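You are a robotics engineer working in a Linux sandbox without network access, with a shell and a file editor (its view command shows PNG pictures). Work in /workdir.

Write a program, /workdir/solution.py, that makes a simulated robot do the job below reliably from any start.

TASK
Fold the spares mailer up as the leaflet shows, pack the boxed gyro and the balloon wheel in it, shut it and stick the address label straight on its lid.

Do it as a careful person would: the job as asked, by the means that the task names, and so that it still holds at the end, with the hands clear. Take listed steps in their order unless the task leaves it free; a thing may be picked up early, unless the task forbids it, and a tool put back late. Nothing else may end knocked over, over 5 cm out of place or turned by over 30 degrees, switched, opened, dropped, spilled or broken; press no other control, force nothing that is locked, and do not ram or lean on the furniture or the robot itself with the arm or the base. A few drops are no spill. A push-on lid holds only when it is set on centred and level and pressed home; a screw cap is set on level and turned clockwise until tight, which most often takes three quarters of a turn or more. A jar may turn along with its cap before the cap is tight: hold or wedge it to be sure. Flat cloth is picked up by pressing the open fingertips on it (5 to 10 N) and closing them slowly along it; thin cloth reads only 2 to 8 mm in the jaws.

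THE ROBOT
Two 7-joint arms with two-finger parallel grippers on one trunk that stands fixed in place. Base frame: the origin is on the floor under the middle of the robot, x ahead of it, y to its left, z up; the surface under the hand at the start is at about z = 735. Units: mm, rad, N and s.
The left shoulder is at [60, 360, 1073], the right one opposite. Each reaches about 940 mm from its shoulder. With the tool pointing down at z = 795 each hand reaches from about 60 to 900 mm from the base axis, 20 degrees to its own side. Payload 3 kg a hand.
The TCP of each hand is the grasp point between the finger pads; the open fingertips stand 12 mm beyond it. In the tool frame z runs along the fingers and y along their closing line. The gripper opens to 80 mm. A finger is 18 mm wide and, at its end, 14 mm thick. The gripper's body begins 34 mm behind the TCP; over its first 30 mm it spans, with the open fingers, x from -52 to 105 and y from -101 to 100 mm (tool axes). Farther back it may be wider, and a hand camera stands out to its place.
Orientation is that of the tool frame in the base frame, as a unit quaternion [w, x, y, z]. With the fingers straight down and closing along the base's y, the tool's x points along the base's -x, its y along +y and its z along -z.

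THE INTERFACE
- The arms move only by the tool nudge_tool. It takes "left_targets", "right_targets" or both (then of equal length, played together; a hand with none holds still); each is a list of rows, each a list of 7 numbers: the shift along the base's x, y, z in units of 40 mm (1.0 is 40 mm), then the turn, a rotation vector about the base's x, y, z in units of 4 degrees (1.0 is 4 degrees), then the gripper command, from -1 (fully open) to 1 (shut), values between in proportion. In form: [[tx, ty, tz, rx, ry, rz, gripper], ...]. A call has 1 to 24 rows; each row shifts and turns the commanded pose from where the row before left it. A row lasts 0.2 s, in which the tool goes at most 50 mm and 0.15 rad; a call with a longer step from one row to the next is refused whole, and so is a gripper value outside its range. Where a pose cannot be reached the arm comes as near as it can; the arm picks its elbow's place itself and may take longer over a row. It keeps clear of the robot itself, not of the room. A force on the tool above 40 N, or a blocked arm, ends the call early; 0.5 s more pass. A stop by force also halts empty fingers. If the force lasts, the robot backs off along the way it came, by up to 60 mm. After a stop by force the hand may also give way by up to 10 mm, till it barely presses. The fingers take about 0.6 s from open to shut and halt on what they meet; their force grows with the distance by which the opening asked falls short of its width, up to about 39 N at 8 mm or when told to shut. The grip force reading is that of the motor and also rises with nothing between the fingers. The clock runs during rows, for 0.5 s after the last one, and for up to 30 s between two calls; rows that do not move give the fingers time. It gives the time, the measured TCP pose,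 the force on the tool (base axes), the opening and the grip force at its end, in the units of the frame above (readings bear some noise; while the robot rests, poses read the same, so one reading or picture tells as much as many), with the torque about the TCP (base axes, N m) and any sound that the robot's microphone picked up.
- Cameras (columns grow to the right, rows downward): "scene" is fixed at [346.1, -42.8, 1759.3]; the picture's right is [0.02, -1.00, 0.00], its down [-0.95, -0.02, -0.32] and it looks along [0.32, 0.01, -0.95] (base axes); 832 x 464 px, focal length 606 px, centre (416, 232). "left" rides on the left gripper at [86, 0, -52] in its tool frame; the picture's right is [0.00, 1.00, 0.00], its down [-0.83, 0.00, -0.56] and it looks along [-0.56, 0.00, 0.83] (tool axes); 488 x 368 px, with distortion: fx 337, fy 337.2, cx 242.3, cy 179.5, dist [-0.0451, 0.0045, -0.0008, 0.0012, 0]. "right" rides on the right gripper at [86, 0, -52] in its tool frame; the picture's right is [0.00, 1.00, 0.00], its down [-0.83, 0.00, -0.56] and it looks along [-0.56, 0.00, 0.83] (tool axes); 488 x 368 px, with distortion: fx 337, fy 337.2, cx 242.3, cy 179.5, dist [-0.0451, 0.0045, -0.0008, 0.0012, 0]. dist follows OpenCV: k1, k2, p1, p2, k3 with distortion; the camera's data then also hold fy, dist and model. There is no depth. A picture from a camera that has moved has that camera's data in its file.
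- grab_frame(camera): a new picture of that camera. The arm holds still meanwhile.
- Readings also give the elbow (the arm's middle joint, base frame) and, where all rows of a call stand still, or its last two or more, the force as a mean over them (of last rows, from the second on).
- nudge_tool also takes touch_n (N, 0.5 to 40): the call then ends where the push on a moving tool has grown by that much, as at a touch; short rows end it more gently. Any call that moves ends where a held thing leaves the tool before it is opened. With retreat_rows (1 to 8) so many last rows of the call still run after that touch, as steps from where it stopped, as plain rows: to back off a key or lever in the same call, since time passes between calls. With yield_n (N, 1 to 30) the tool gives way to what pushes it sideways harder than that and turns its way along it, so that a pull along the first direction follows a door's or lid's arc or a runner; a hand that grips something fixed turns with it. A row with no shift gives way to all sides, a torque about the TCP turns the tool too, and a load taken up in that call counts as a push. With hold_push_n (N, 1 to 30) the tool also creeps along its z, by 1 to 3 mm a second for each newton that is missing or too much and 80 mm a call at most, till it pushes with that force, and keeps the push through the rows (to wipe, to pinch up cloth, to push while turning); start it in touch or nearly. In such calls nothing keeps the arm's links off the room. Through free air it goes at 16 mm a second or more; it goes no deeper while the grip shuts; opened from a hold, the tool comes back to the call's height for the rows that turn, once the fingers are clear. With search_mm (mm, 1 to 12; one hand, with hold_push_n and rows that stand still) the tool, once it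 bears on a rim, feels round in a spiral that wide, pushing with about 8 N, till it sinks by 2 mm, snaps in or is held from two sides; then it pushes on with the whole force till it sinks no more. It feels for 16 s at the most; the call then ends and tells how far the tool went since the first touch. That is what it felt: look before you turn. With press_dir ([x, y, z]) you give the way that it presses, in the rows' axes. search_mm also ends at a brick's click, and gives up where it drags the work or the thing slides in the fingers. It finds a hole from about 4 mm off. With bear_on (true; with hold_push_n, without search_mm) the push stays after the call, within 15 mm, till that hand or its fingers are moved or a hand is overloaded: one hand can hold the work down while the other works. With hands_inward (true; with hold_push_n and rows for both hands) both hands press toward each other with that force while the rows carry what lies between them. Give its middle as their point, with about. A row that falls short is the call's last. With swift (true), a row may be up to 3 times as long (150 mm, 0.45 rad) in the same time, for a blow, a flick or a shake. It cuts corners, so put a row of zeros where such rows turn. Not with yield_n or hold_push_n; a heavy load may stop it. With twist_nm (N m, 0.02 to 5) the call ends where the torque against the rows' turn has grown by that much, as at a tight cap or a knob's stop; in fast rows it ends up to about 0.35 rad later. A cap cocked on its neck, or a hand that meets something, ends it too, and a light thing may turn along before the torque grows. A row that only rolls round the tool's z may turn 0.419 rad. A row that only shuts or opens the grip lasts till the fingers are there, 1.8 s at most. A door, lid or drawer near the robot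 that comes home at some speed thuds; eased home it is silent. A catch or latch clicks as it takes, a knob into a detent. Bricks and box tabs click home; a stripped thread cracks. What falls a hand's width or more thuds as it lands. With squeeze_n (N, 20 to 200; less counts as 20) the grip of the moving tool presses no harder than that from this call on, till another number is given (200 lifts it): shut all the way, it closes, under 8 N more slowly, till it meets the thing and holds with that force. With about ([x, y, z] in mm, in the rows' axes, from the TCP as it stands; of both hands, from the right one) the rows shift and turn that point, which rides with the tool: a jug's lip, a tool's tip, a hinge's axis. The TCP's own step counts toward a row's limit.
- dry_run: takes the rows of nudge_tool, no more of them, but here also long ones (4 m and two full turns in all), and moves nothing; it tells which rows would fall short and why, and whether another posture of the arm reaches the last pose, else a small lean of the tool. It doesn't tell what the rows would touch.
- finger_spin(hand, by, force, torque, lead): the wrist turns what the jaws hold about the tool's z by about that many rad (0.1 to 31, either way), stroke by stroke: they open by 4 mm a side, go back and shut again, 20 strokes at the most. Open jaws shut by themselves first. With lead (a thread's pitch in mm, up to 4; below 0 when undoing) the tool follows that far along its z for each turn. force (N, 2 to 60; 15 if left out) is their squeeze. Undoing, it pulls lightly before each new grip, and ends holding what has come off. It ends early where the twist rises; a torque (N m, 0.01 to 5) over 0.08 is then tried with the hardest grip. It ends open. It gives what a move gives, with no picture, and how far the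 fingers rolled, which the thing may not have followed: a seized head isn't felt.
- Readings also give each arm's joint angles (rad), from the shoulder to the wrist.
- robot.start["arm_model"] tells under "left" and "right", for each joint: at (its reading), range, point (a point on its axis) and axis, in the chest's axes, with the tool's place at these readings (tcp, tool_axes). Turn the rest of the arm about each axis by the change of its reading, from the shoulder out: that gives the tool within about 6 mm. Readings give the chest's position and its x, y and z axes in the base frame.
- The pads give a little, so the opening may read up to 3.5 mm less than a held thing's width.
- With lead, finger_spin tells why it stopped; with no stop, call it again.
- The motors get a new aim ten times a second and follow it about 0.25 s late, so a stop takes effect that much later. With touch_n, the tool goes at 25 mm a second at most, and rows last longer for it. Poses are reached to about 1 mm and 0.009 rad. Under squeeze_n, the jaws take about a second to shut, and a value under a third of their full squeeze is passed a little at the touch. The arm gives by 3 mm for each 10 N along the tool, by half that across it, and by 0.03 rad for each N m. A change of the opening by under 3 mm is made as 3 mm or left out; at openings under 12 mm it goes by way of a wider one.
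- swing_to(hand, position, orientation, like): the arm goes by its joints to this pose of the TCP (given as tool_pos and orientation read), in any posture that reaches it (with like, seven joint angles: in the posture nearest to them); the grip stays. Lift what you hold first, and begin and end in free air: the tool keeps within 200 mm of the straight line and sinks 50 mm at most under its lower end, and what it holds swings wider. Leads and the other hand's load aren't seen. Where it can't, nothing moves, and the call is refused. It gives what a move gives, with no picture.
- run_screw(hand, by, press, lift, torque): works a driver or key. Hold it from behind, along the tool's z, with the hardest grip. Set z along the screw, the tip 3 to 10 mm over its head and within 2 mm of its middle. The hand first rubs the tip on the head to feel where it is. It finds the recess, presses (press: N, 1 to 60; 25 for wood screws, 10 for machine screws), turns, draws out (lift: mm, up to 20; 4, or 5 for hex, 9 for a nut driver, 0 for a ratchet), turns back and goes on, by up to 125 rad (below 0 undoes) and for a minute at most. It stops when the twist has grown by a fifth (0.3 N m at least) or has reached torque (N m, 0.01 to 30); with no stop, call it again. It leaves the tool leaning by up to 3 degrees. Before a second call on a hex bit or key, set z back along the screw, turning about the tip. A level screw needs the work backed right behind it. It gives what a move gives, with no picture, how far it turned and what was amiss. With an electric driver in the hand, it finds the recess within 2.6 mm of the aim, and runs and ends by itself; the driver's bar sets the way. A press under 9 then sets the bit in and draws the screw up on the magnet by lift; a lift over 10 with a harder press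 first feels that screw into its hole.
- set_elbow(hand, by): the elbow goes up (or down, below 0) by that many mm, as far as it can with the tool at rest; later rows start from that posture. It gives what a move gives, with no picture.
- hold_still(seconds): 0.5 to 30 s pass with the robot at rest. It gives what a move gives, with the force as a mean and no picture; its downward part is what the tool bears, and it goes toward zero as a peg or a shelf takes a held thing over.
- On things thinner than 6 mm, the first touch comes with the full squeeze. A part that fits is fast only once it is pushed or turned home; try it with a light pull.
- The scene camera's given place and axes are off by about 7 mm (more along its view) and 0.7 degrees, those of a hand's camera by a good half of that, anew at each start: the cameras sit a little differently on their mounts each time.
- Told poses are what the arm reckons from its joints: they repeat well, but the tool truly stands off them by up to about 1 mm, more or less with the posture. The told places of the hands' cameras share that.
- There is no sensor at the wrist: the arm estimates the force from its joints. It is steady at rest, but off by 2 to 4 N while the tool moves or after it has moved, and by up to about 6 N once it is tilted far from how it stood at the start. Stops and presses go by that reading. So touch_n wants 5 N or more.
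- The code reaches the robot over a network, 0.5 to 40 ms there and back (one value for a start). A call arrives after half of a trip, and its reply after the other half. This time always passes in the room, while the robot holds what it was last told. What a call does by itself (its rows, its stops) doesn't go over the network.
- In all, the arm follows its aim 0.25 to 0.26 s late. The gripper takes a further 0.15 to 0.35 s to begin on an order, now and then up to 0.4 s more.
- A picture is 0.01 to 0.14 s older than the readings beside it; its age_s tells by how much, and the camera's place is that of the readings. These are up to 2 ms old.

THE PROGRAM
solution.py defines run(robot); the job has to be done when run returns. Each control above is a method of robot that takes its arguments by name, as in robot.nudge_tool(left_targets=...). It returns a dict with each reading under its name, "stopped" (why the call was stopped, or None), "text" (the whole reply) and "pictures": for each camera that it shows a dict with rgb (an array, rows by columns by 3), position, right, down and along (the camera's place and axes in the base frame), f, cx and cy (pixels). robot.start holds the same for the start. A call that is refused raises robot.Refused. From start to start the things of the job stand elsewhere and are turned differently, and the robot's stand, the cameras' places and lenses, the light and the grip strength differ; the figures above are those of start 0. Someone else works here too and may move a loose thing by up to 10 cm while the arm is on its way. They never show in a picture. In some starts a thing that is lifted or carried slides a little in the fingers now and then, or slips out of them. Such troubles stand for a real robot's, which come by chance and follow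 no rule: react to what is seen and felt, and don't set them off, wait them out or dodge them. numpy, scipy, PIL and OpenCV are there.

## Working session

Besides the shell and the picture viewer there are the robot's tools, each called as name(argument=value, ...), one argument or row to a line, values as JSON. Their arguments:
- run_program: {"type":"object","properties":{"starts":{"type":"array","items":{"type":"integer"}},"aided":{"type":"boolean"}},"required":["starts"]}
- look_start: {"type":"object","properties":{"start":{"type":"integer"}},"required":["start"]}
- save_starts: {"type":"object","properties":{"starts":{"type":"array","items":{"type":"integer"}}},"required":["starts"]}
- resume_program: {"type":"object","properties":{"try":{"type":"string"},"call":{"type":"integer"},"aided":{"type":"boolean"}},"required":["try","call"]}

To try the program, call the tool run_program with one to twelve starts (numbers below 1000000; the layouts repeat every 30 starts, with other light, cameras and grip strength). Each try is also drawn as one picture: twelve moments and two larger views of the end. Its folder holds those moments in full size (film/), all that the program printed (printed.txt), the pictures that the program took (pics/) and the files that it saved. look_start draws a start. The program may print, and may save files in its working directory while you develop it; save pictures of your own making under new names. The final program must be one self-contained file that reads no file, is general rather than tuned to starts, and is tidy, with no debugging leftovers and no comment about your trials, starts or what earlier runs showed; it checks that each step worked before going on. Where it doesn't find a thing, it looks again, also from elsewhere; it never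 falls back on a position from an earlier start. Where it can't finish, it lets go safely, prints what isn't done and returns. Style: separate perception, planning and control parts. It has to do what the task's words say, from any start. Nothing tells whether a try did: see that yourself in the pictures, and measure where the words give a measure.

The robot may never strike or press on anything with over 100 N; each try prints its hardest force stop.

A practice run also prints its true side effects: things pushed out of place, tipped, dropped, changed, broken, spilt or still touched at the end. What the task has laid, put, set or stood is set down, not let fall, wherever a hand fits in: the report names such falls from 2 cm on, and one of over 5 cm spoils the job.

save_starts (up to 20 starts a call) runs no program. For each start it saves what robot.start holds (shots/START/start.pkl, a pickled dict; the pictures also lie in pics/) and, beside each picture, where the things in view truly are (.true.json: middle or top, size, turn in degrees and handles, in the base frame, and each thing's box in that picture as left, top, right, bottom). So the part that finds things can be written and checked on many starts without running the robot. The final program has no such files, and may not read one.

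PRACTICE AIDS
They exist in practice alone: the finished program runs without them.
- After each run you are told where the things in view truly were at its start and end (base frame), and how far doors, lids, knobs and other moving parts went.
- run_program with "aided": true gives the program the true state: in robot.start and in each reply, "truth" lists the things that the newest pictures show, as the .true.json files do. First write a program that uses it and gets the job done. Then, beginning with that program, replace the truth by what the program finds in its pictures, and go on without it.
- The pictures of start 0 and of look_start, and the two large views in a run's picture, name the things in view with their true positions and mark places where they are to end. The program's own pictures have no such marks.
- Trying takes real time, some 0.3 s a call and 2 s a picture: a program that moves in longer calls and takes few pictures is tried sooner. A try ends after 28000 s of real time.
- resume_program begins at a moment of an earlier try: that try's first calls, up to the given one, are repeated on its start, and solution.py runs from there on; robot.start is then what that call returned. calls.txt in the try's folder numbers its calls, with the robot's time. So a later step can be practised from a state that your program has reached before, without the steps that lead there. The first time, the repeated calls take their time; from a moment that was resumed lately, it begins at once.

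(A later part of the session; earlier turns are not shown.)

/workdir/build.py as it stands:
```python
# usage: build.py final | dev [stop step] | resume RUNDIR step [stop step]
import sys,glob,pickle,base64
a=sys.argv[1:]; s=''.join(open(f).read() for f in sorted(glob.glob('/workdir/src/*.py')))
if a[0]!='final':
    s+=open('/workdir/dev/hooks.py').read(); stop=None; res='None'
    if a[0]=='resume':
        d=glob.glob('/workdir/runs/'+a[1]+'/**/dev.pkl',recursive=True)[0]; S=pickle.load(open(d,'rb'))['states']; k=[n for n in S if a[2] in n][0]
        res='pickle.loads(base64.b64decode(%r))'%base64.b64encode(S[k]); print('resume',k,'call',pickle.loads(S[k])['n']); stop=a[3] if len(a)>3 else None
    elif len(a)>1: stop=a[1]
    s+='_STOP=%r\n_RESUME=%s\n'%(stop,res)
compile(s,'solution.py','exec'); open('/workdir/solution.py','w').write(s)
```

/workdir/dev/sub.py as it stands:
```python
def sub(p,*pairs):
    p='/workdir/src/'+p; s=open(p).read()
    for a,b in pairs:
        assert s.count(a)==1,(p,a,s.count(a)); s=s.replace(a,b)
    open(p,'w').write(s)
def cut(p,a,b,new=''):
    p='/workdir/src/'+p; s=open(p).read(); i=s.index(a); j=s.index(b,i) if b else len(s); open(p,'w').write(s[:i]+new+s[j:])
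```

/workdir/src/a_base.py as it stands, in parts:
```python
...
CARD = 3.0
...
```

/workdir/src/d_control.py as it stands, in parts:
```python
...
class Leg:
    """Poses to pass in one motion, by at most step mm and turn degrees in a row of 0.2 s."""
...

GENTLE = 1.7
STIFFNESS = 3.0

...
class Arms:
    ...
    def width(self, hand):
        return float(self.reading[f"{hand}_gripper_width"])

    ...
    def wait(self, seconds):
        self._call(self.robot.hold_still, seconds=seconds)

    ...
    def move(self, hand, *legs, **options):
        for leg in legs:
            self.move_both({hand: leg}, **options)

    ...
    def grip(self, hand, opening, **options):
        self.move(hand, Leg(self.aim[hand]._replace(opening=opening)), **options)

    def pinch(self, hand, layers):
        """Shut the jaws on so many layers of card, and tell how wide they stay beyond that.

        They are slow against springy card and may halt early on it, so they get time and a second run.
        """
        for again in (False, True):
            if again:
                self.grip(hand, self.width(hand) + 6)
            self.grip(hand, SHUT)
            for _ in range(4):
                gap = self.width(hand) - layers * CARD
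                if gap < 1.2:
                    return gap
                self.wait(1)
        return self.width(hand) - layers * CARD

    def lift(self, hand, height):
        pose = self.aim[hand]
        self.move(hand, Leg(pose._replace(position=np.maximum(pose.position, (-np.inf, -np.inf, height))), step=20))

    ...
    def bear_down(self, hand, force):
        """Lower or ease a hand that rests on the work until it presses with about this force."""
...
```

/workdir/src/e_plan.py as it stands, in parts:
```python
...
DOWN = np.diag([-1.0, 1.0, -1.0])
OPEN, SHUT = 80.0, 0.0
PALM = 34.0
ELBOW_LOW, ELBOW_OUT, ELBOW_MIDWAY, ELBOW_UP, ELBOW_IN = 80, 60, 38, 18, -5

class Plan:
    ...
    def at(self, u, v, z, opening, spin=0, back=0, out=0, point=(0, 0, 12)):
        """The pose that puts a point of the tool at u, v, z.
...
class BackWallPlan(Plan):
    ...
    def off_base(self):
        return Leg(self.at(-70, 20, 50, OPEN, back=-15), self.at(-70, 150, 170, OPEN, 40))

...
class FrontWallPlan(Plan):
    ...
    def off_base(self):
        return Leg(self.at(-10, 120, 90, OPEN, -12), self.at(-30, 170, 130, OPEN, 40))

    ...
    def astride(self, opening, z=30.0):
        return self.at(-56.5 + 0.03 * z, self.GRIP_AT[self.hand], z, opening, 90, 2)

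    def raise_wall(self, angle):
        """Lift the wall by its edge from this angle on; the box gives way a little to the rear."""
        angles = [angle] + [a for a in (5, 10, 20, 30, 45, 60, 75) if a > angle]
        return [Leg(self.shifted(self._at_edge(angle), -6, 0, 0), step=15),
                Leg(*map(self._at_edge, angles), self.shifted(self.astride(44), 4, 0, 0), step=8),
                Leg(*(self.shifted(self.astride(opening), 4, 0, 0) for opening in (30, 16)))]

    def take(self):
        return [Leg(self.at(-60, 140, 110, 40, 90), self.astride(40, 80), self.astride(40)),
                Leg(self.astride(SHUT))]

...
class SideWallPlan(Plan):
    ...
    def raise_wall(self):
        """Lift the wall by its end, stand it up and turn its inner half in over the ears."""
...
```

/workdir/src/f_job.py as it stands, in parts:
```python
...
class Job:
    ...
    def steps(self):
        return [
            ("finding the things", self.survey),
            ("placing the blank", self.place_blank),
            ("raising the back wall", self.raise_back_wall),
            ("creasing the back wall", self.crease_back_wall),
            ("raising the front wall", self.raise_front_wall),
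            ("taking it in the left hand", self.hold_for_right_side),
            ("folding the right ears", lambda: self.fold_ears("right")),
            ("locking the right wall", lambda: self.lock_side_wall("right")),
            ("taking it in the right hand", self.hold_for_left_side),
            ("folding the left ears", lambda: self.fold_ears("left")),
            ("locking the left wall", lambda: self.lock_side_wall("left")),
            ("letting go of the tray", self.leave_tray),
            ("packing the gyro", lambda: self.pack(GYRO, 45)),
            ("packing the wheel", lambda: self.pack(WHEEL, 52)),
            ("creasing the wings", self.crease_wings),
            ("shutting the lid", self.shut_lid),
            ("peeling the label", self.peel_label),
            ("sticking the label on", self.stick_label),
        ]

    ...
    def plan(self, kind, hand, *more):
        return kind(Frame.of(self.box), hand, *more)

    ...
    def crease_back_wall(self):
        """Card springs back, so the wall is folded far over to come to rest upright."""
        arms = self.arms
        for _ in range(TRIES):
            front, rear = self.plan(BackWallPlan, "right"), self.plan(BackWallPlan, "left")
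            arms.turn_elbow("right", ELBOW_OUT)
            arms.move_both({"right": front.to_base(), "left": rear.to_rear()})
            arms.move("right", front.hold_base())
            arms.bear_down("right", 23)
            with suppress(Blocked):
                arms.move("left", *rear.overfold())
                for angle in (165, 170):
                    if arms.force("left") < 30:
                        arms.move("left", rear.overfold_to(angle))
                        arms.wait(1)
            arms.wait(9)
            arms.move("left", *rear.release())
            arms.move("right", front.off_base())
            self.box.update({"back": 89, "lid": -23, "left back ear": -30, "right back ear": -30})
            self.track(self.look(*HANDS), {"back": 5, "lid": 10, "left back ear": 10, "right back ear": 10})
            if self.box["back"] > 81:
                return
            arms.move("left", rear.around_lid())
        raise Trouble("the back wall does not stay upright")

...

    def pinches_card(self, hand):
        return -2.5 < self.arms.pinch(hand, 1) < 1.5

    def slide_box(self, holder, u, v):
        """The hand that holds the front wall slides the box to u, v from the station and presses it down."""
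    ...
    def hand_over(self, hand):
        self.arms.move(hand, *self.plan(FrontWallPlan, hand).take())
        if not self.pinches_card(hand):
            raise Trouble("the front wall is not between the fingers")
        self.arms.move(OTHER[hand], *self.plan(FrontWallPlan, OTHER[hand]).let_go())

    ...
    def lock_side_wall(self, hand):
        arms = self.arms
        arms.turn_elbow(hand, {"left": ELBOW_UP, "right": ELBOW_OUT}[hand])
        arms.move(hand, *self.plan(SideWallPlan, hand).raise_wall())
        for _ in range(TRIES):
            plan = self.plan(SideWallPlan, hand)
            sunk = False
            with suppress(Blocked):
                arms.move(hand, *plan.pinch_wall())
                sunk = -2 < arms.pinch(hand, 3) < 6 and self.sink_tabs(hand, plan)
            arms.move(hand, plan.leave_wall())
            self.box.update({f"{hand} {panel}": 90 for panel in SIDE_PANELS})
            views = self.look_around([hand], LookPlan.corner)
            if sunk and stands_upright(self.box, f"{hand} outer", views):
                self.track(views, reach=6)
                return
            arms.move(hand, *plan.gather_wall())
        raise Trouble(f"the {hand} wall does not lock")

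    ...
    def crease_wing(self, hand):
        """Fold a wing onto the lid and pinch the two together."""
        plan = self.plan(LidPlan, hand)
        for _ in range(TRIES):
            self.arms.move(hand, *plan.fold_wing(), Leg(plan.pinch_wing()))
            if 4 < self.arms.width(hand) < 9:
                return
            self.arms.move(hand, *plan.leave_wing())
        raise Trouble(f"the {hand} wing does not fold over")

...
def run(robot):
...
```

```bash
cd /workdir; for r in runs/066_start19 runs/067_start{1,9,28,33,52} runs/072_start{2,8,10,14}; do echo $r; grep -A45 "== creasing the wings" $r/log.txt | grep -E "^[0-9]+ t[0-9]+ crease_wings" | awk '{printf "%s ", $3; for(i=1;i<=NF;i++) if ($i ~ /^w[0-9]+$/) printf "%s ", $i; printf "; "}' | sed 's/crease_wings//g' | cut -c1-420; echo; done; sed -n '/def crease_wings/,/def shut_lid/p' src/f_job.py | cat -n | sed -n 1,16p | cut -c1-60
```

```text
runs/066_start19
:3 w80 w80 ; :3 w80 w80 ; :4 w80 w80 ; :4 w80 w80 ; :7 w80 w80 ; :8 w66 w80 ; :9 w66 w80 ; :9 w66 w3 ; :9 w66 w3 ; :10 w66 w3 ; :10 w66 w3 ; :10 w20 w3 ; :10 w6 w3 ; :12 w5 w60 ; :13 w5 w60 ; :14 w5 w66 ; :14 w5 w66 ; :15 w5 w66 ; :16 w5 w66 ; :16 w5 w66 ; :16 w5 w19 ; :16 w6 w6 ; :17 w6 w6 ; :18 w5 w66 ; :18 w5 w66 ; :19 w5 w66 ; :20 w5 w70 ; :21 w5 w70 ; :22 w5 w70 ; :22 w5 w70 ; :22 w5 w38 ; :23 w66 w37 ; :23 w66 

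runs/067_start1
:3 w80 w80 ; :3 w80 w80 ; :4 w80 w80 ; :4 w80 w80 ; :7 w80 w80 ; :8 w66 w80 ; :9 w66 w80 ; :9 w66 w3 ; :9 w66 w3 ; :10 w66 w3 ; :10 w66 w3 ; :10 w20 w2 ; :10 w6 w3 ; :12 w6 w60 ; :13 w6 w60 ; :14 w6 w66 ; :14 w6 w66 ; :15 w6 w66 ; :16 w6 w66 ; :16 w6 w66 ; :16 w6 w21 ; :16 w6 w6 ; :17 w6 w6 ; :18 w6 w66 ; :18 w6 w66 ; :19 w6 w66 ; :20 w6 w71 ; :21 w6 w71 ; :22 w6 w71 ; :22 w6 w70 ; :22 w6 w38 ; :23 w66 w38 ; :23 w66 

runs/067_start9
:3 w80 w80 ; :3 w80 w80 ; :4 w80 w80 ; :4 w80 w80 ; :7 w80 w80 ; :8 w66 w80 ; :9 w66 w80 ; :9 w66 w3 ; :9 w66 w2 ; :10 w66 w2 ; :10 w66 w3 ; :10 w21 w2 ; :10 w6 w3 ; :12 w5 w60 ; :13 w5 w60 ; :14 w5 w66 ; :14 w5 w66 ; :15 w5 w66 ; :16 w5 w66 ; :16 w5 w66 ; :16 w5 w21 ; :16 w5 w6 ; :17 w6 w6 ; :18 w5 w66 ; :18 w5 w66 ; :19 w5 w66 ; :20 w5 w70 ; :21 w5 w70 ; :22 w5 w70 ; :22 w5 w70 ; :22 w5 w38 ; :23 w66 w37 ; :23 w66 

runs/067_start28
:3 w80 w80 ; :3 w80 w80 ; :4 w80 w80 ; :4 w80 w80 ; :7 w80 w80 ; :8 w66 w80 ; :9 w66 w80 ; :9 w66 w3 ; :9 w66 w3 ; :10 w66 w3 ; :10 w66 w3 ; :10 w21 w3 ; :10 w6 w3 ; :12 w5 w60 ; :13 w5 w60 ; :14 w5 w66 ; :14 w5 w66 ; :15 w5 w66 ; :16 w5 w66 ; :16 w5 w66 ; :16 w5 w21 ; :16 w5 w7 ; :17 w6 w7 ; :18 w5 w66 ; :18 w5 w66 ; :19 w5 w66 ; :20 w5 w70 ; :21 w5 w70 ; :22 w5 w70 ; :22 w5 w70 ; :22 w5 w38 ; :23 w66 w38 ; :23 w66 

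runs/067_start33
:3 w80 w80 ; :3 w80 w80 ; :4 w80 w80 ; :4 w80 w80 ; :7 w80 w80 ; :8 w66 w80 ; :9 w66 w80 ; :9 w66 w3 ; :9 w66 w2 ; :10 w66 w2 ; :10 w66 w3 ; :10 w20 w2 ; :10 w6 w3 ; :12 w6 w60 ; :13 w6 w60 ; :14 w6 w66 ; :14 w6 w66 ; :15 w6 w66 ; :16 w6 w66 ; :16 w6 w66 ; :16 w6 w19 ; :16 w6 w6 ; :17 w6 w6 ; :18 w6 w66 ; :18 w6 w66 ; :19 w6 w66 ; :20 w6 w70 ; :21 w6 w70 ; :22 w6 w70 ; :22 w6 w70 ; :22 w6 w37 ; :23 w66 w37 ; :23 w66 

runs/067_start52
:3 w79 w80 ; :3 w79 w80 ; :4 w79 w80 ; :4 w79 w80 ; :7 w79 w80 ; :8 w66 w80 ; :9 w66 w80 ; :9 w66 w3 ; :9 w66 w3 ; :10 w66 w3 ; :10 w66 w3 ; :10 w20 w3 ; :10 w6 w3 ; :12 w5 w60 ; :13 w5 w60 ; :14 w5 w66 ; :14 w5 w66 ; :15 w5 w66 ; :16 w5 w66 ; :16 w6 w66 ; :16 w5 w21 ; :16 w6 w6 ; :17 w6 w6 ; :18 w6 w66 ; :18 w6 w66 ; :19 w6 w66 ; :20 w6 w70 ; :21 w6 w70 ; :22 w6 w70 ; :22 w5 w70 ; :22 w5 w38 ; :23 w66 w37 ; :23 w66 

runs/072_start2
:3 w80 w80 ; :3 w80 w80 ; :4 w80 w80 ; :4 w80 w80 ; :7 w80 w80 ; :8 w66 w80 ; :9 w66 w80 ; :9 w66 w3 ; :9 w66 w3 ; :10 w66 w3 ; :10 w66 w3 ; :10 w21 w3 ; :10 w6 w3 ; :12 w5 w60 ; :13 w5 w60 ; :14 w5 w66 ; :14 w5 w66 ; :15 w5 w66 ; :16 w5 w66 ; :16 w5 w67 ; :16 w5 w19 ; :16 w5 w7 ; :17 w5 w7 ; :18 w5 w66 ; :18 w5 w66 ; :19 w5 w66 ; :20 w5 w70 ; :21 w5 w70 ; :22 w5 w70 ; :22 w5 w69 ; :22 w5 w37 ; :23 w66 w37 ; :23 w66 

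runs/072_start8
:3 w80 w80 ; :3 w80 w80 ; :4 w80 w80 ; :4 w80 w80 ; :7 w80 w80 ; :8 w66 w80 ; :9 w66 w80 ; :9 w66 w3 ; :9 w66 w3 ; :10 w66 w3 ; :10 w66 w3 ; :10 w21 w3 ; :10 w5 w3 ; :12 w5 w60 ; :13 w5 w60 ; :14 w5 w66 ; :14 w5 w66 ; :15 w5 w66 ; :16 w5 w66 ; :16 w5 w66 ; :16 w5 w20 ; :16 w5 w6 ; :17 w5 w6 ; :18 w5 w66 ; :18 w5 w66 ; :19 w5 w66 ; :20 w5 w70 ; :21 w5 w70 ; :22 w5 w70 ; :22 w5 w70 ; :22 w5 w38 ; :23 w66 w37 ; :23 w66 

runs/072_start10
:3 w80 w80 ; :3 w80 w80 ; :4 w80 w80 ; :4 w80 w80 ; :7 w80 w80 ; :8 w66 w80 ; :9 w66 w80 ; :9 w66 w2 ; :9 w66 w2 ; :10 w66 w2 ; :10 w66 w3 ; :10 w21 w2 ; :10 w6 w2 ; :12 w6 w60 ; :13 w6 w60 ; :14 w6 w66 ; :14 w6 w66 ; :15 w6 w66 ; :16 w6 w66 ; :16 w6 w66 ; :16 w6 w20 ; :16 w6 w6 ; :17 w6 w5 ; :18 w6 w66 ; :18 w6 w66 ; :19 w6 w66 ; :20 w6 w70 ; :21 w6 w70 ; :22 w6 w70 ; :22 w6 w70 ; :22 w5 w37 ; :23 w66 w37 ; :23 w66 

runs/072_start14
:3 w80 w80 ; :3 w80 w80 ; :4 w80 w80 ; :4 w80 w80 ; :7 w80 w80 ; :8 w66 w80 ; :9 w66 w80 ; :9 w66 w3 ; :9 w66 w3 ; :10 w66 w3 ; :10 w66 w3 ; :10 w21 w3 ; :10 w6 w3 ; :12 w6 w60 ; :13 w6 w60 ; :14 w6 w67 ; :14 w6 w67 ; :15 w6 w67 ; :16 w6 w67 ; :16 w6 w67 ; :16 w6 w21 ; :16 w6 w6 ; :17 w6 w6 ; :18 w6 w66 ; :18 w6 w66 ; :19 w6 w66 ; :20 w6 w70 ; :21 w6 w70 ; :22 w6 w70 ; :22 w6 w70 ; :22 w6 w37 ; :23 w66 w37 ; :23 w66 

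     1	    def crease_wings(self):
     2	        """One hand steadies the lid while the other 
     3	        arms = self.arms
     4	        self.straighten_left_arm()
     5	        self.track(self.look_around(HANDS, LookPlan.b
     6	        left, right = self.plan(LidPlan, "left"), sel
     7	        rise = 180 - self.box["back"] - self.box["lid
     8	        arms.turn_elbow("right", ELBOW_MIDWAY)
     9	        arms.move_both({"left": left.beside_wing(), "
    10	        arms.move("right", *right.pinch_flap(rise), r
    11	        self.crease_wing("left")
    12	        loosen, leave = right.leave_flap()
    13	        arms.move("right", loosen)
    14	        arms.move("left", Leg(left.pinch_wing(lower=6
    15	        arms.move("right", leave, Leg(right.beside_wi
    16	        arms.turn_elbow("right", ELBOW_UP)
```

```bash
cd /workdir/dev; cat > e1.py <<'E'
from sub import *
cut('d_control.py','    def pinch(self','    def lift(self','''    def pinch(self, hand, layers, slack=1.5):
        """Shut the jaws, and tell whether they hold so many layers of card.

        They are slow against springy card and may halt early on it, so they get time and a second run.
        """
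        def gap():
            return self.width(hand) - layers * CARD

        for again in (False, True):
            if again:
                self.grip(hand, self.width(hand) + 6)
            self.grip(hand, SHUT)
            for _ in range(4):
                if gap() < 1.5:
                    return gap() > -2.3
                self.wait(1)
        return gap() < slack

''')
sub('d_control.py',
 ('self.move(hand, Leg(self.aim[hand]._replace(opening=opening)), **options)','self.move(hand, Leg(self.aim[hand]._replace(opening=opening), step=GENTLE), **options)'),
 ('GENTLE = 1.7\n','OPEN, SHUT = 80.0, 0.0\nGENTLE = 1.7\n'))
sub('e_plan.py',('OPEN, SHUT = 80.0, 0.0\n',''),
 ('''        return [Leg(self.at(-60, 140, 110, 40, 90), self.astride(40, 80), self.astride(40)),
                Leg(self.astride(SHUT))]''','''        return Leg(self.at(-60, 140, 110, 40, 90), self.astride(40, 80), self.astride(40))'''))
sub('f_job.py',
 ('''            with suppress(Blocked):
                arms.move("right", *lifter.raise_wall(angle))
                arms.bear_down("left", 14)
                arms.pinch("right", 1)
            arms.move("left", holder.off_base())
            if self.pinches_card("right"):''','''            pinched = False
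            with suppress(Blocked):
                arms.move("right", *lifter.raise_wall(angle))
                arms.bear_down("left", 14)
                pinched = arms.pinch("right", 1)
            arms.move("left", holder.off_base())
            if pinched:'''),
 ('''    def pinches_card(self, hand):
        return -2.5 < self.arms.pinch(hand, 1) < 1.5

''',''),
 ('''        self.arms.move(hand, *self.plan(FrontWallPlan, hand).take())
        if not self.pinches_card(hand):''','''        self.arms.move(hand, self.plan(FrontWallPlan, hand).take())
        if not self.arms.pinch(hand, 1):'''),
 ('sunk = -2 < arms.pinch(hand, 3) < 6 and','sunk = arms.pinch(hand, 3, slack=6) and'),
 ('if 4 < self.arms.width(hand) < 9:','if self.arms.pinch(hand, 2, slack=3):'))
E
python3 e1.py; rm e1.py; cd ..; python3 build.py dev "letting go of the tray"; sed -n 1,60p dev/mock.py | head -80
```

```text
import sys,glob,pickle
sys.path.insert(0,'/workdir/dev')
import model as md, lay
exec(compile(''.join(open(f).read() for f in sorted(glob.glob('/workdir/src/*.py'))),'src','exec'))
np.set_printoptions(precision=1,suppress=True,linewidth=200)
S=int(sys.argv[1]); T=lay.load(S); start=pickle.load(open(f'/workdir/shots/{S}/start.pkl','rb'))
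tr=lambda n:dict(x=T[n]['centre'][0],y=T[n]['centre'][1],yaw=T[n]['yaw']+90)
lab=tr('address label'); board=dict(x=lab['x']-3,y=lab['y']+345,yaw=0)
def where():
    f=sys._getframe()
    while f and not (isinstance(f.f_locals.get('self'),Job) and f.f_code.co_name in cur): f=f.f_back
    return '%s:%d'%(f.f_code.co_name,f.f_lineno-f.f_code.co_firstlineno)
def follow(h,q,P):
    lo,hi=np.array(md.AM[h]['range']).T
    for k in range(8):
        p,Q,ax,pt=md.fk(h,q); e=np.r_[(P.position-p)/1000,Rotation.from_matrix(P.axes@Q.T).as_rotvec()]
        if np.abs(e).max()<1e-4: break
        J=np.r_[np.cross(ax,p-pt).T/1000,ax.T]; q=np.clip(q+J.T@np.linalg.solve(J@J.T+1e-5*np.eye(6),e),lo,hi)
    return q
QQ='q' in sys.argv
W={h:[] for h in HANDS}; LK={h:Linkage(start,h) for h in HANDS}
Arms.bear_down=lambda *a:None; LOCKED_TOP=99
_w=Arms.width; Arms.width=lambda s,h:{"lock_side_wall":9,"sink_tabs":9,"crease_wing":5.5,"pinches_card":2}.get(sys._getframe(1).f_code.co_name,_w(s,h))
def shelf(h,q):
    if h=='right': return 999
    return md.shelf_gap(q,board['y'])[0] if md.fk(h,q)[3][:,1].max()>board['y']+400 else 60
    p,Q,ax,pt=md.fk(h,q); Y=board['y']+620; out=[]
    for c,a,l,r in ((pt[3],ax[3],115,58),(pt[5],ax[5],130,55),(pt[1],ax[1],110,58)):
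        if c is pt[1] or np.allclose(c,pt[1]): continue
        out.append(Y-c[1]-l*abs(a[1])-r*math.sqrt(1-a[1]**2))
    out+=[Y-v[:,1].max() for v in md.hand(p,Q,80).values()]
    return min(out)
LAST=[0]; _po=Linkage.posture
def _pp(s,P,sw):
    LAST[0]=_po(s,P,sw); t,r,_=s.forward(LAST[0])
    if abs(r-sw)>1 or np.linalg.norm(t.origin-P.position)>1: print('POSTURE MISSED',where(),sw,r,LAST[0])
    return LAST[0]
Linkage.posture=_pp
class R:
    class Refused(Exception): pass
    def __init__(s): s.start=start; s.r=dict(start); s.r['stopped']=None; s.t=0; s.k=0; s.P={h:Arms(s).aim[h] for h in HANDS}; s.seen=set(); s.q={h:np.array(start[h+'_joint angles'],float) for h in HANDS}
    def put(s,h,P):
        s.P[h]=P; x,y,z,w=Rotation.from_matrix(P.axes).as_quat(); s.r.update({h+'_tool_pos':P.position,h+'_orientation':[w,x,y,z],h+'_gripper_width':max(P.opening,3) if not s.w else s.w})
    w=0
    def check(s):
        H={h:md.hand(P.position,P.axes,P.opening) for h,P in s.P.items()}
        c=md.clear(H['left'],H['right'],6)
        room={'feeder':md.box((lab['x']-21,lab['x']+97),(lab['y']-60,lab['y']+60),(747,822)),'label':md.box((lab['x']-45,lab['x']+45),(lab['y']-33,lab['y']+33),(821,822))}
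        c+=md.clear(H['right'],room,6)
        g=md.arms_gap(s.q['left'],s.q['right']); c+=[g] if g[0]<8 else []
        f=sys._getframe(); 
        while f and not (isinstance(f.f_locals.get('self'),Job) and f.f_code.co_name in cur): f=f.f_back
        if c and f and (f.f_lineno,c[0][1:]) not in s.seen: s.seen.add((f.f_lineno,c[0][1:])); print('   near',f.f_code.co_name,f.f_lineno-f.f_code.co_firstlineno,c[:2])
    def nudge_tool(s,left_targets=None,right_targets=None,**k):
        n=len(left_targets or right_targets); assert n<=24; s.t+=.2*n+.5; s.k+=1
        for i in range(n):
            for h,rows in (('left',left_targets),('right',right_targets)):
                if rows:
                    r=np.array(rows[i]); assert np.linalg.norm(r[:3])*40<=50 and np.radians(np.linalg.norm(r[3:6])*4)<=.15,r
                    P=s.P[h]; s.put(h,Pose(P.position+40*r[:3],Rotation.from_rotvec(np.radians(4*r[3:6])).as_matrix()@P.axes,40-40*r[6]))
```

run_program(
  starts=[4,6,7,12],
  aided=true,
)

```text
start 4: the program ran to its end; ended at 377 s after 210 calls; force stops 1, the hardest at 40 N; side effects: none; picture: runs/073_start4/film.png
truly, at the start (base frame, mm): spares mailer middle [572.0, -120.0, 748.0], turned -90.0 degrees; boxed gyro middle [691.0, 137.0, 755.0], turned -103.0 degrees; spares mailer inside top [576.0, -120.0, 750.0], turned -90.0 degrees; balloon wheel middle [607.0, 246.0, 755.0], turned -101.0 degrees; address label middle [658.0, -465.0, 822.0], turned -90.0 degrees; spares mailer right front ear middle [488.0, -240.0, 748.0], turned to -0.0 degrees (shut 90.0, open 0.0); spares mailer right wall top middle [572.0, -280.0, 748.0], turned to -0.0 degrees (shut 90.0, open 0.0); spares mailer right inner wall middle [572.0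, -312.0, 748.0], turned to -0.0 degrees (shut 90.0, open 0.0); spares mailer right outer wall middle [572.0, -248.0, 748.0], turned to 0.0 degrees (shut 90.0, open 0.0); spares mailer front wall middle [487.0, -120.0, 748.0], turned to 0.0 degrees (shut 90.0, open 0.0); spares mailer right back ear middle [656.0, -240.0, 748.0], turned to 0.0 degrees (shut 90.0, open 0.0); spares mailer left inner wall middle [572.0, 72.0, 748.0], turned to -0.0 degrees (shut 90.0, open 0.0); spares mailer back wall middle [658.0, -120.0, 748.0], turned to -0.0 degrees (shut 90.0, open 0.0); black project board middle [655.0, -120.0, 741.0], turned -90.0 degrees; label feeder middle [696.0, -465.0, 784.0], turned -90.0 degrees; spares mailer left wall top middle [572.0, 40.0, 748.0], turned to -0.0 degrees (shut 90.0, open 0.0)
truly, at the end (base frame, mm): spares mailer middle [649.0, -194.0, 748.0], turned -90.0 degrees; boxed gyro middle [691.0, 137.0, 755.0], turned -103.0 degrees; spares mailer inside top [653.0, -194.0, 750.0], turned -90.0 degrees; balloon wheel middle [607.0, 246.0, 755.0], turned -101.0 degrees; address label middle [658.0, -465.0, 822.0], turned -90.0 degrees; spares mailer left lid wing middle [725.0, -86.0, 858.0], turned to 1.1 degrees (shut 90.0, open 0.0); spares mailer tuck flap middle [757.0, -194.0, 931.0], turned to -1.1 degrees (shut 90.0, open 0.0); spares mailer right lid wing middle [727.0, -302.0, 858.0], turned to 0.0 degrees (shut 90.0, open 0.0); spares mailer right wall top middle [649.0, -289.0, 807.0], turned to 90.3 degrees (shut 90.0, open 0.0); spares mailer lid middle [726.0, -194.0, 857.0], turned to -23.3 degrees (shut 90.0, open 0.0); spares mailer left wall top middle [648.0, -99.0, 807.0], turned to 89.4 degrees (shut 90.0, open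 0.0); spares mailer right inner wall middle [649.0, -286.0, 778.0], turned to 89.0 degrees (shut 90.0, open 0.0); spares mailer right outer wall middle [649.0, -293.0, 778.0], turned to 89.5 degrees (shut 90.0, open 0.0); spares mailer front wall middle [593.0, -195.0, 777.0], turned to 91.1 degrees (shut 90.0, open 0.0); spares mailer left outer wall middle [648.0, -96.0, 778.0], turned to 89.5 degrees (shut 90.0, open 0.0); spares mailer left inner wall middle [648.0, -103.0, 778.0], turned to 89.9 degrees (shut 90.0, open 0.0)
truly, parts that move: spares mailer right front ear turns from 90 (shut) to 0 (open) degrees: -0 at the start, -0 to 165.9 on the way, 89.5 at the end; spares mailer right wall top turns from 90 (shut) to 0 (open) degrees: -0 at the start, -0 to 90.7 on the way, 90.3 at the end; spares mailer right inner wall turns from 90 (shut) to 0 (open) degrees: -0 at the start, -0 to 130.8 on the way, 89 at the end; spares mailer right outer wall turns from 90 (shut) to 0 (open) degrees: 0 at the start, 0 to 90.6 on the way, 89.5 at the end; spares mailer front wall turns from 90 (shut) to 0 (open) degrees: 0 at the start, 0 to 91.6 on the way, 91.1 at the end; spares mailer right back ear turns from 90 (shut) to 0 (open) degrees: 0 at the start, -32.9 to 158.9 on the way, 89.5 at the end; spares mailer left inner wall turns from 90 (shut) to 0 (open) degrees: -0 at the start, -0 to 133.7 on the way, 89.9 at the end; spares mailer back wall turns from 90 (shut) to 0 (open) degrees: -0 at the start, -0 to 155.2 on the way, 90.6 at the end
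Stopped while letting go of the tray: dev stop.
Not done: letting go of the tray, packing the gyro, packing the wheel, creasing the wings, shutting the lid, peeling the label, sticking the label on

start 6: the program ran to its end; ended at 446 s after 229 calls; force stops 1, the hardest at 44 N; side effects: none; picture: runs/073_start6/film.png
truly, at the start (base frame, mm): spares mailer middle [572.0, -120.0, 748.0], turned -90.0 degrees; boxed gyro middle [692.0, 196.0, 755.0], turned 37.0 degrees; spares mailer inside top [576.0, -120.0, 750.0], turned -90.0 degrees; balloon wheel middle [517.0, 231.0, 755.0], turned -177.0 degrees; address label middle [658.0, -465.0, 822.0], turned -90.0 degrees; spares mailer right front ear middle [488.0, -240.0, 748.0], turned to -0.0 degrees (shut 90.0, open 0.0); spares mailer right outer wall middle [572.0, -248.0, 748.0], turned to 0.0 degrees (shut 90.0, open 0.0); spares mailer right wall top middle [572.0, -280.0, 748.0], turned to -0.0 degrees (shut 90.0, open 0.0); spares mailer right inner wall middle [572.0, -312.0, 748.0], turned to -0.0 degrees (shut 90.0, open 0.0); spares mailer right back ear middle [656.0, -240.0, 748.0], turned to 0.0 degrees (shut 90.0, open 0.0); spares mailer front wall middle [487.0, -120.0, 748.0], turned to 0.0 degrees (shut 90.0, open 0.0); spares mailer back wall middle [658.0, -120.0, 748.0], turned to -0.0 degrees (shut 90.0, open 0.0); black project board middle [655.0, -120.0, 741.0], turned -90.0 degrees; spares mailer left inner wall middle [572.0, 72.0, 748.0], turned to -0.0 degrees (shut 90.0, open 0.0); spares mailer left wall top middle [572.0, 40.0, 748.0], turned to -0.0 degrees (shut 90.0, open 0.0); spares mailer right lid wing middle [742.0, -228.0, 748.0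], turned to 0.0 degrees (shut 90.0, open 0.0)
truly, at the end (base frame, mm): spares mailer middle [543.0, -104.0, 748.0], turned -91.0 degrees; boxed gyro middle [692.0, 196.0, 755.0], turned 37.0 degrees; spares mailer inside top [547.0, -105.0, 750.0], turned -91.0 degrees; balloon wheel middle [517.0, 231.0, 755.0], turned -177.0 degrees; address label middle [658.0, -465.0, 822.0], turned -90.0 degrees; spares mailer right lid wing middle [630.0, -214.0, 855.0], turned to 0.0 degrees (shut 90.0, open 0.0); spares mailer tuck flap middle [669.0, -106.0, 925.0], turned to -0.9 degrees (shut 90.0, open 0.0); spares mailer right inner wall middle [541.0, -212.0, 814.0], turned to 58.1 degrees (shut 90.0, open 0.0); spares mailer lid middle [631.0, -106.0, 855.0], turned to -22.3 degrees (shut 90.0, open 0.0); spares mailer right wall top middle [541.0, -238.0, 798.0], turned to 43.0 degrees (shut 90.0, open 0.0); spares mailer left lid wing middle [633.0, 3.0, 856.0], turned to 1.0 degrees (shut 90.0, open 0.0); spares mailer right front ear middle [487.0, -205.0, 785.0], turned to 74.9 degrees (shut 90.0, open 0.0); spares mailer right outer wall middle [541.0, -221.0, 772.0], turned to 52.0 degrees (shut 90.0, open 0.0); spares mailer left front ear middle [471.0, 16.0, 771.0], turned to 0.0 degrees (shut 90.0, open 0.0); spares mailer front wall middle [469.0, -103.0, 771.0], turned to 53.1 degrees (shut 90.0, open 0.0); spares mailer back wall middle [602.0, -105.0, 778.0], turned to 84.2 degrees (shut 90.0, open 0.0)
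truly, parts that move: spares mailer right front ear turns from 90 (shut) to 0 (open) degrees: -0 at the start, -0 to 164.5 on the way, 74.9 at the end; spares mailer right outer wall turns from 90 (shut) to 0 (open) degrees: 0 at the start, -0.1 to 90.5 on the way, 52 at the end; spares mailer right wall top turns from 90 (shut) to 0 (open) degrees: -0 at the start, -0 to 98.2 on the way, 43 at the end; spares mailer right inner wall turns from 90 (shut) to 0 (open) degrees: -0 at the start, -0 to 110.4 on the way, 58.1 at the end; spares mailer right back ear turns from 90 (shut) to 0 (open) degrees: 0 at the start, -33.1 to 157.9 on the way, 89.5 at the end; spares mailer front wall turns from 90 (shut) to 0 (open) degrees: 0 at the start, 0 to 91.8 on the way, 53.1 at the end; spares mailer back wall turns from 90 (shut) to 0 (open) degrees: -0 at the start, -0 to 155.3 on the way, 84.2 at the end; spares mailer left inner wall turns from 90 (shut) to 0 (open) degrees: -0 at the start, -0 to 0.1 on the way, -0 at the end
Stopped while locking the right wall: the right wall does not lock.
Not done: locking the right wall, taking it in the right hand, folding the left ears, locking the left wall, letting go of the tray, packing the gyro, packing the wheel, creasing the wings, shutting the lid, peeling the label, sticking the label on

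start 7: the program ran to its end; ended at 400 s after 215 calls; force stops 1, the hardest at 40 N; side effects: none; picture: runs/073_start7/film.png
truly, at the start (base frame, mm): spares mailer middle [561.0, -114.0, 748.0], turned -90.0 degrees; boxed gyro middle [707.0, 183.0, 755.0], turned -75.0 degrees; spares mailer inside top [565.0, -114.0, 750.0], turned -90.0 degrees; balloon wheel middle [552.0, 171.0, 755.0], turned -55.0 degrees; address label middle [649.0, -459.0, 822.0], turned -90.0 degrees; spares mailer right front ear middle [477.0, -235.0, 748.0], turned to -0.0 degrees (shut 90.0, open 0.0); spares mailer right wall top middle [562.0, -274.0, 748.0], turned to -0.0 degrees (shut 90.0, open 0.0); spares mailer right outer wall middle [562.0, -242.0, 748.0], turned to 0.0 degrees (shut 90.0, open 0.0); spares mailer right inner wall middle [562.0, -306.0, 748.0], turned to -0.0 degrees (shut 90.0, open 0.0); spares mailer front wall middle [475.0, -115.0, 748.0], turned to 0.0 degrees (shut 90.0, open 0.0); spares mailer left inner wall middle [559.0, 77.0, 748.0], turned to -0.0 degrees (shut 90.0, open 0.0); spares mailer left wall top middle [560.0, 45.0, 748.0], turned to -0.0 degrees (shut 90.0, open 0.0); spares mailer right back ear middle [646.0, -234.0, 748.0], turned to 0.0 degrees (shut 90.0, open 0.0); spares mailer left outer wall middle [560.0, 13.0, 748.0], turned to 0.0 degrees (shut 90.0, open 0.0); spares mailer left back ear middle [644.0, 6.0, 748.0], turned to 0.0 degrees (shut 90.0, open 0.0); spares mailer left front ear middle [476.0, 5.0, 748.0], turned to -0.0 degrees (shut 90.0, open 0.0)
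truly, at the end (base frame, mm): spares mailer middle [652.0, -189.0, 748.0], turned -89.0 degrees; boxed gyro middle [707.0, 183.0, 755.0], turned -75.0 degrees; spares mailer inside top [656.0, -189.0, 750.0], turned -89.0 degrees; balloon wheel middle [552.0, 171.0, 755.0], turned -55.0 degrees; address label middle [649.0, -459.0, 822.0], turned -90.0 degrees; spares mailer left lid wing middle [730.0, -80.0, 858.0], turned to 1.0 degrees (shut 90.0, open 0.0); spares mailer tuck flap middle [764.0, -188.0, 930.0], turned to -1.0 degrees (shut 90.0, open 0.0); spares mailer right lid wing middle [733.0, -296.0, 858.0], turned to -0.0 degrees (shut 90.0, open 0.0); spares mailer right wall top middle [654.0, -285.0, 806.0], turned to 91.4 degrees (shut 90.0, open 0.0); spares mailer lid middle [731.0, -188.0, 857.0], turned to -22.7 degrees (shut 90.0, open 0.0); spares mailer left wall top middle [651.0, -94.0, 806.0], turned to 91.4 degrees (shut 90.0, open 0.0); spares mailer right inner wall middle [654.0, -281.0, 778.0], turned to 87.9 degrees (shut 90.0, open 0.0); spares mailer right outer wall middle [654.0, -288.0, 778.0], turned to 89.5 degrees (shut 90.0, open 0.0); spares mailer front wall middle [596.0, -190.0, 777.0], turned to 90.9 degrees (shut 90.0, open 0.0); spares mailer left outer wall middle [651.0, -91.0, 778.0], turned to 89.5 degrees (shut 90.0, open 0.0); spares mailer left front ear middle [620.0, -95.0, 776.0], turned to 89.5 degrees (shut 90.0, open 0.0)
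truly, parts that move: spares mailer right front ear turns from 90 (shut) to 0 (open) degrees: -0 at the start, -0 to 160.8 on the way, 89.5 at the end; spares mailer right wall top turns from 90 (shut) to 0 (open) degrees: -0 at the start, -0.1 to 98.6 on the way, 91.4 at the end; spares mailer right outer wall turns from 90 (shut) to 0 (open) degrees: 0 at the start, -0.1 to 90.5 on the way, 89.5 at the end; spares mailer right inner wall turns from 90 (shut) to 0 (open) degrees: -0 at the start, -0 to 109 on the way, 87.9 at the end; spares mailer front wall turns from 90 (shut) to 0 (open) degrees: 0 at the start, 0 to 91.9 on the way, 90.9 at the end; spares mailer left inner wall turns from 90 (shut) to 0 (open) degrees: -0 at the start, -0 to 110.6 on the way, 87.9 at the end; spares mailer left wall top turns from 90 (shut) to 0 (open) degrees: -0 at the start, -0 to 98.7 on the way, 91.4 at the end; spares mailer right back ear turns from 90 (shut) to 0 (open) degrees: 0 at the start, -32.5 to 158 on the way, 89.5 at the end
Stopped while letting go of the tray: dev stop.
Not done: letting go of the tray, packing the gyro, packing the wheel, creasing the wings, shutting the lid, peeling the label, sticking the label on

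start 12: the program ran to its end; ended at 118 s after 67 calls; force stops 1, the hardest at 40 N; side effects: none; picture: runs/073_start12/film.png
truly, at the start (base frame, mm): spares mailer middle [561.0, -74.0, 748.0], turned -90.0 degrees; boxed gyro middle [698.0, 294.0, 755.0], turned -172.0 degrees; spares mailer inside top [565.0, -74.0, 750.0], turned -90.0 degrees; balloon wheel middle [502.0, 265.0, 755.0], turned 32.0 degrees; address label middle [649.0, -418.0, 822.0], turned -90.0 degrees; spares mailer right inner wall middle [562.0, -266.0, 748.0], turned to -0.0 degrees (shut 90.0, open 0.0); spares mailer right wall top middle [562.0, -234.0, 748.0], turned to -0.0 degrees (shut 90.0, open 0.0); spares mailer right outer wall middle [562.0, -201.0, 748.0], turned to 0.0 degrees (shut 90.0, open 0.0); spares mailer left inner wall middle [559.0, 118.0, 748.0], turned to -0.0 degrees (shut 90.0, open 0.0); spares mailer right front ear middle [477.0, -194.0, 748.0], turned to -0.0 degrees (shut 90.0, open 0.0); spares mailer right back ear middle [646.0, -193.0, 748.0], turned to 0.0 degrees (shut 90.0, open 0.0); spares mailer left wall top middle [559.0, 86.0, 748.0], turned to -0.0 degrees (shut 90.0, open 0.0); spares mailer left front ear middle [476.0, 45.0, 748.0], turned to -0.0 degrees (shut 90.0, open 0.0); spares mailer left outer wall middle [560.0, 54.0, 748.0], turned to 0.0 degrees (shut 90.0, open 0.0); label feeder middle [687.0, -418.0, 784.0], turned -90.0 degrees; spares mailer right lid wing middle [732.0, -181.0, 748.0], turned to 0.0 degrees (shut 90.0, open 0.0)
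truly, at the end (base frame, mm): spares mailer middle [528.0, -78.0, 748.0], turned -86.0 degrees; boxed gyro middle [698.0, 294.0, 755.0], turned -172.0 degrees; spares mailer inside top [532.0, -77.0, 750.0], turned -86.0 degrees; balloon wheel middle [502.0, 265.0, 755.0], turned 32.0 degrees; address label middle [649.0, -418.0, 822.0], turned -90.0 degrees; spares mailer tuck flap middle [642.0, -71.0, 929.0], turned to -1.4 degrees (shut 90.0, open 0.0); spares mailer left lid wing middle [601.0, 35.0, 858.0], turned to 1.4 degrees (shut 90.0, open 0.0); spares mailer lid middle [608.0, -73.0, 857.0], turned to -23.6 degrees (shut 90.0, open 0.0); spares mailer right lid wing middle [615.0, -181.0, 857.0], turned to 0.0 degrees (shut 90.0, open 0.0); spares mailer back wall middle [585.0, -74.0, 778.0], turned to 89.1 degrees (shut 90.0, open 0.0); spares mailer left back ear middle [589.0, 44.0, 776.0], turned to -25.8 degrees (shut 90.0, open 0.0); spares mailer front wall middle [443.0, -83.0, 749.0], turned to 1.0 degrees (shut 90.0, open 0.0); spares mailer left inner wall middle [516.0, 114.0, 749.0], turned to 0.0 degrees (shut 90.0, open 0.0); spares mailer left wall top middle [518.0, 82.0, 749.0], turned to -0.1 degrees (shut 90.0, open 0.0); spares mailer right back ear middle [605.0, -189.0, 776.0], turned to -32.5 degrees (shut 90.0, open 0.0); spares mailer left outer wall middle [520.0, 50.0, 749.0], turned to 0.1 degrees (shut 90.0, open 0.0)
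truly, parts that move: spares mailer right inner wall turns from 90 (shut) to 0 (open) degrees: -0 at the start, -0 to 0.1 on the way, 0.1 at the end; spares mailer right wall top turns from 90 (shut) to 0 (open) degrees: -0 at the start, -0.1 to -0 on the way, -0.1 at the end; spares mailer right outer wall turns from 90 (shut) to 0 (open) degrees: 0 at the start, 0 to 0.1 on the way, 0 at the end; spares mailer left inner wall turns from 90 (shut) to 0 (open) degrees: -0 at the start, -0 to 0.1 on the way, 0 at the end; spares mailer right front ear turns from 90 (shut) to 0 (open) degrees: -0 at the start, -0 to -0 on the way, 0 at the end; spares mailer right back ear turns from 90 (shut) to 0 (open) degrees: 0 at the start, -32.5 to 0.1 on the way, -32.5 at the end; spares mailer left wall top turns from 90 (shut) to 0 (open) degrees: -0 at the start, -0.1 to -0 on the way, -0.1 at the end; spares mailer left front ear turns from 90 (shut) to 0 (open) degrees: -0 at the start, -0 to -0 on the way, 0 at the end
Stopped while creasing the back wall: stopped in row 2 (right hand): the force on the tool passed its limit at 40 N (the readings are from after the stop).
Not done: creasing the back wall, raising the front wall, taking it in the left hand, folding the right ears, locking the right wall, taking it in the right hand, folding the left ears, locking the left wall, letting go of the tray, packing the gyro, packing the wheel, creasing the wings, shutting the lid, peeling the label, sticking the label on
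```

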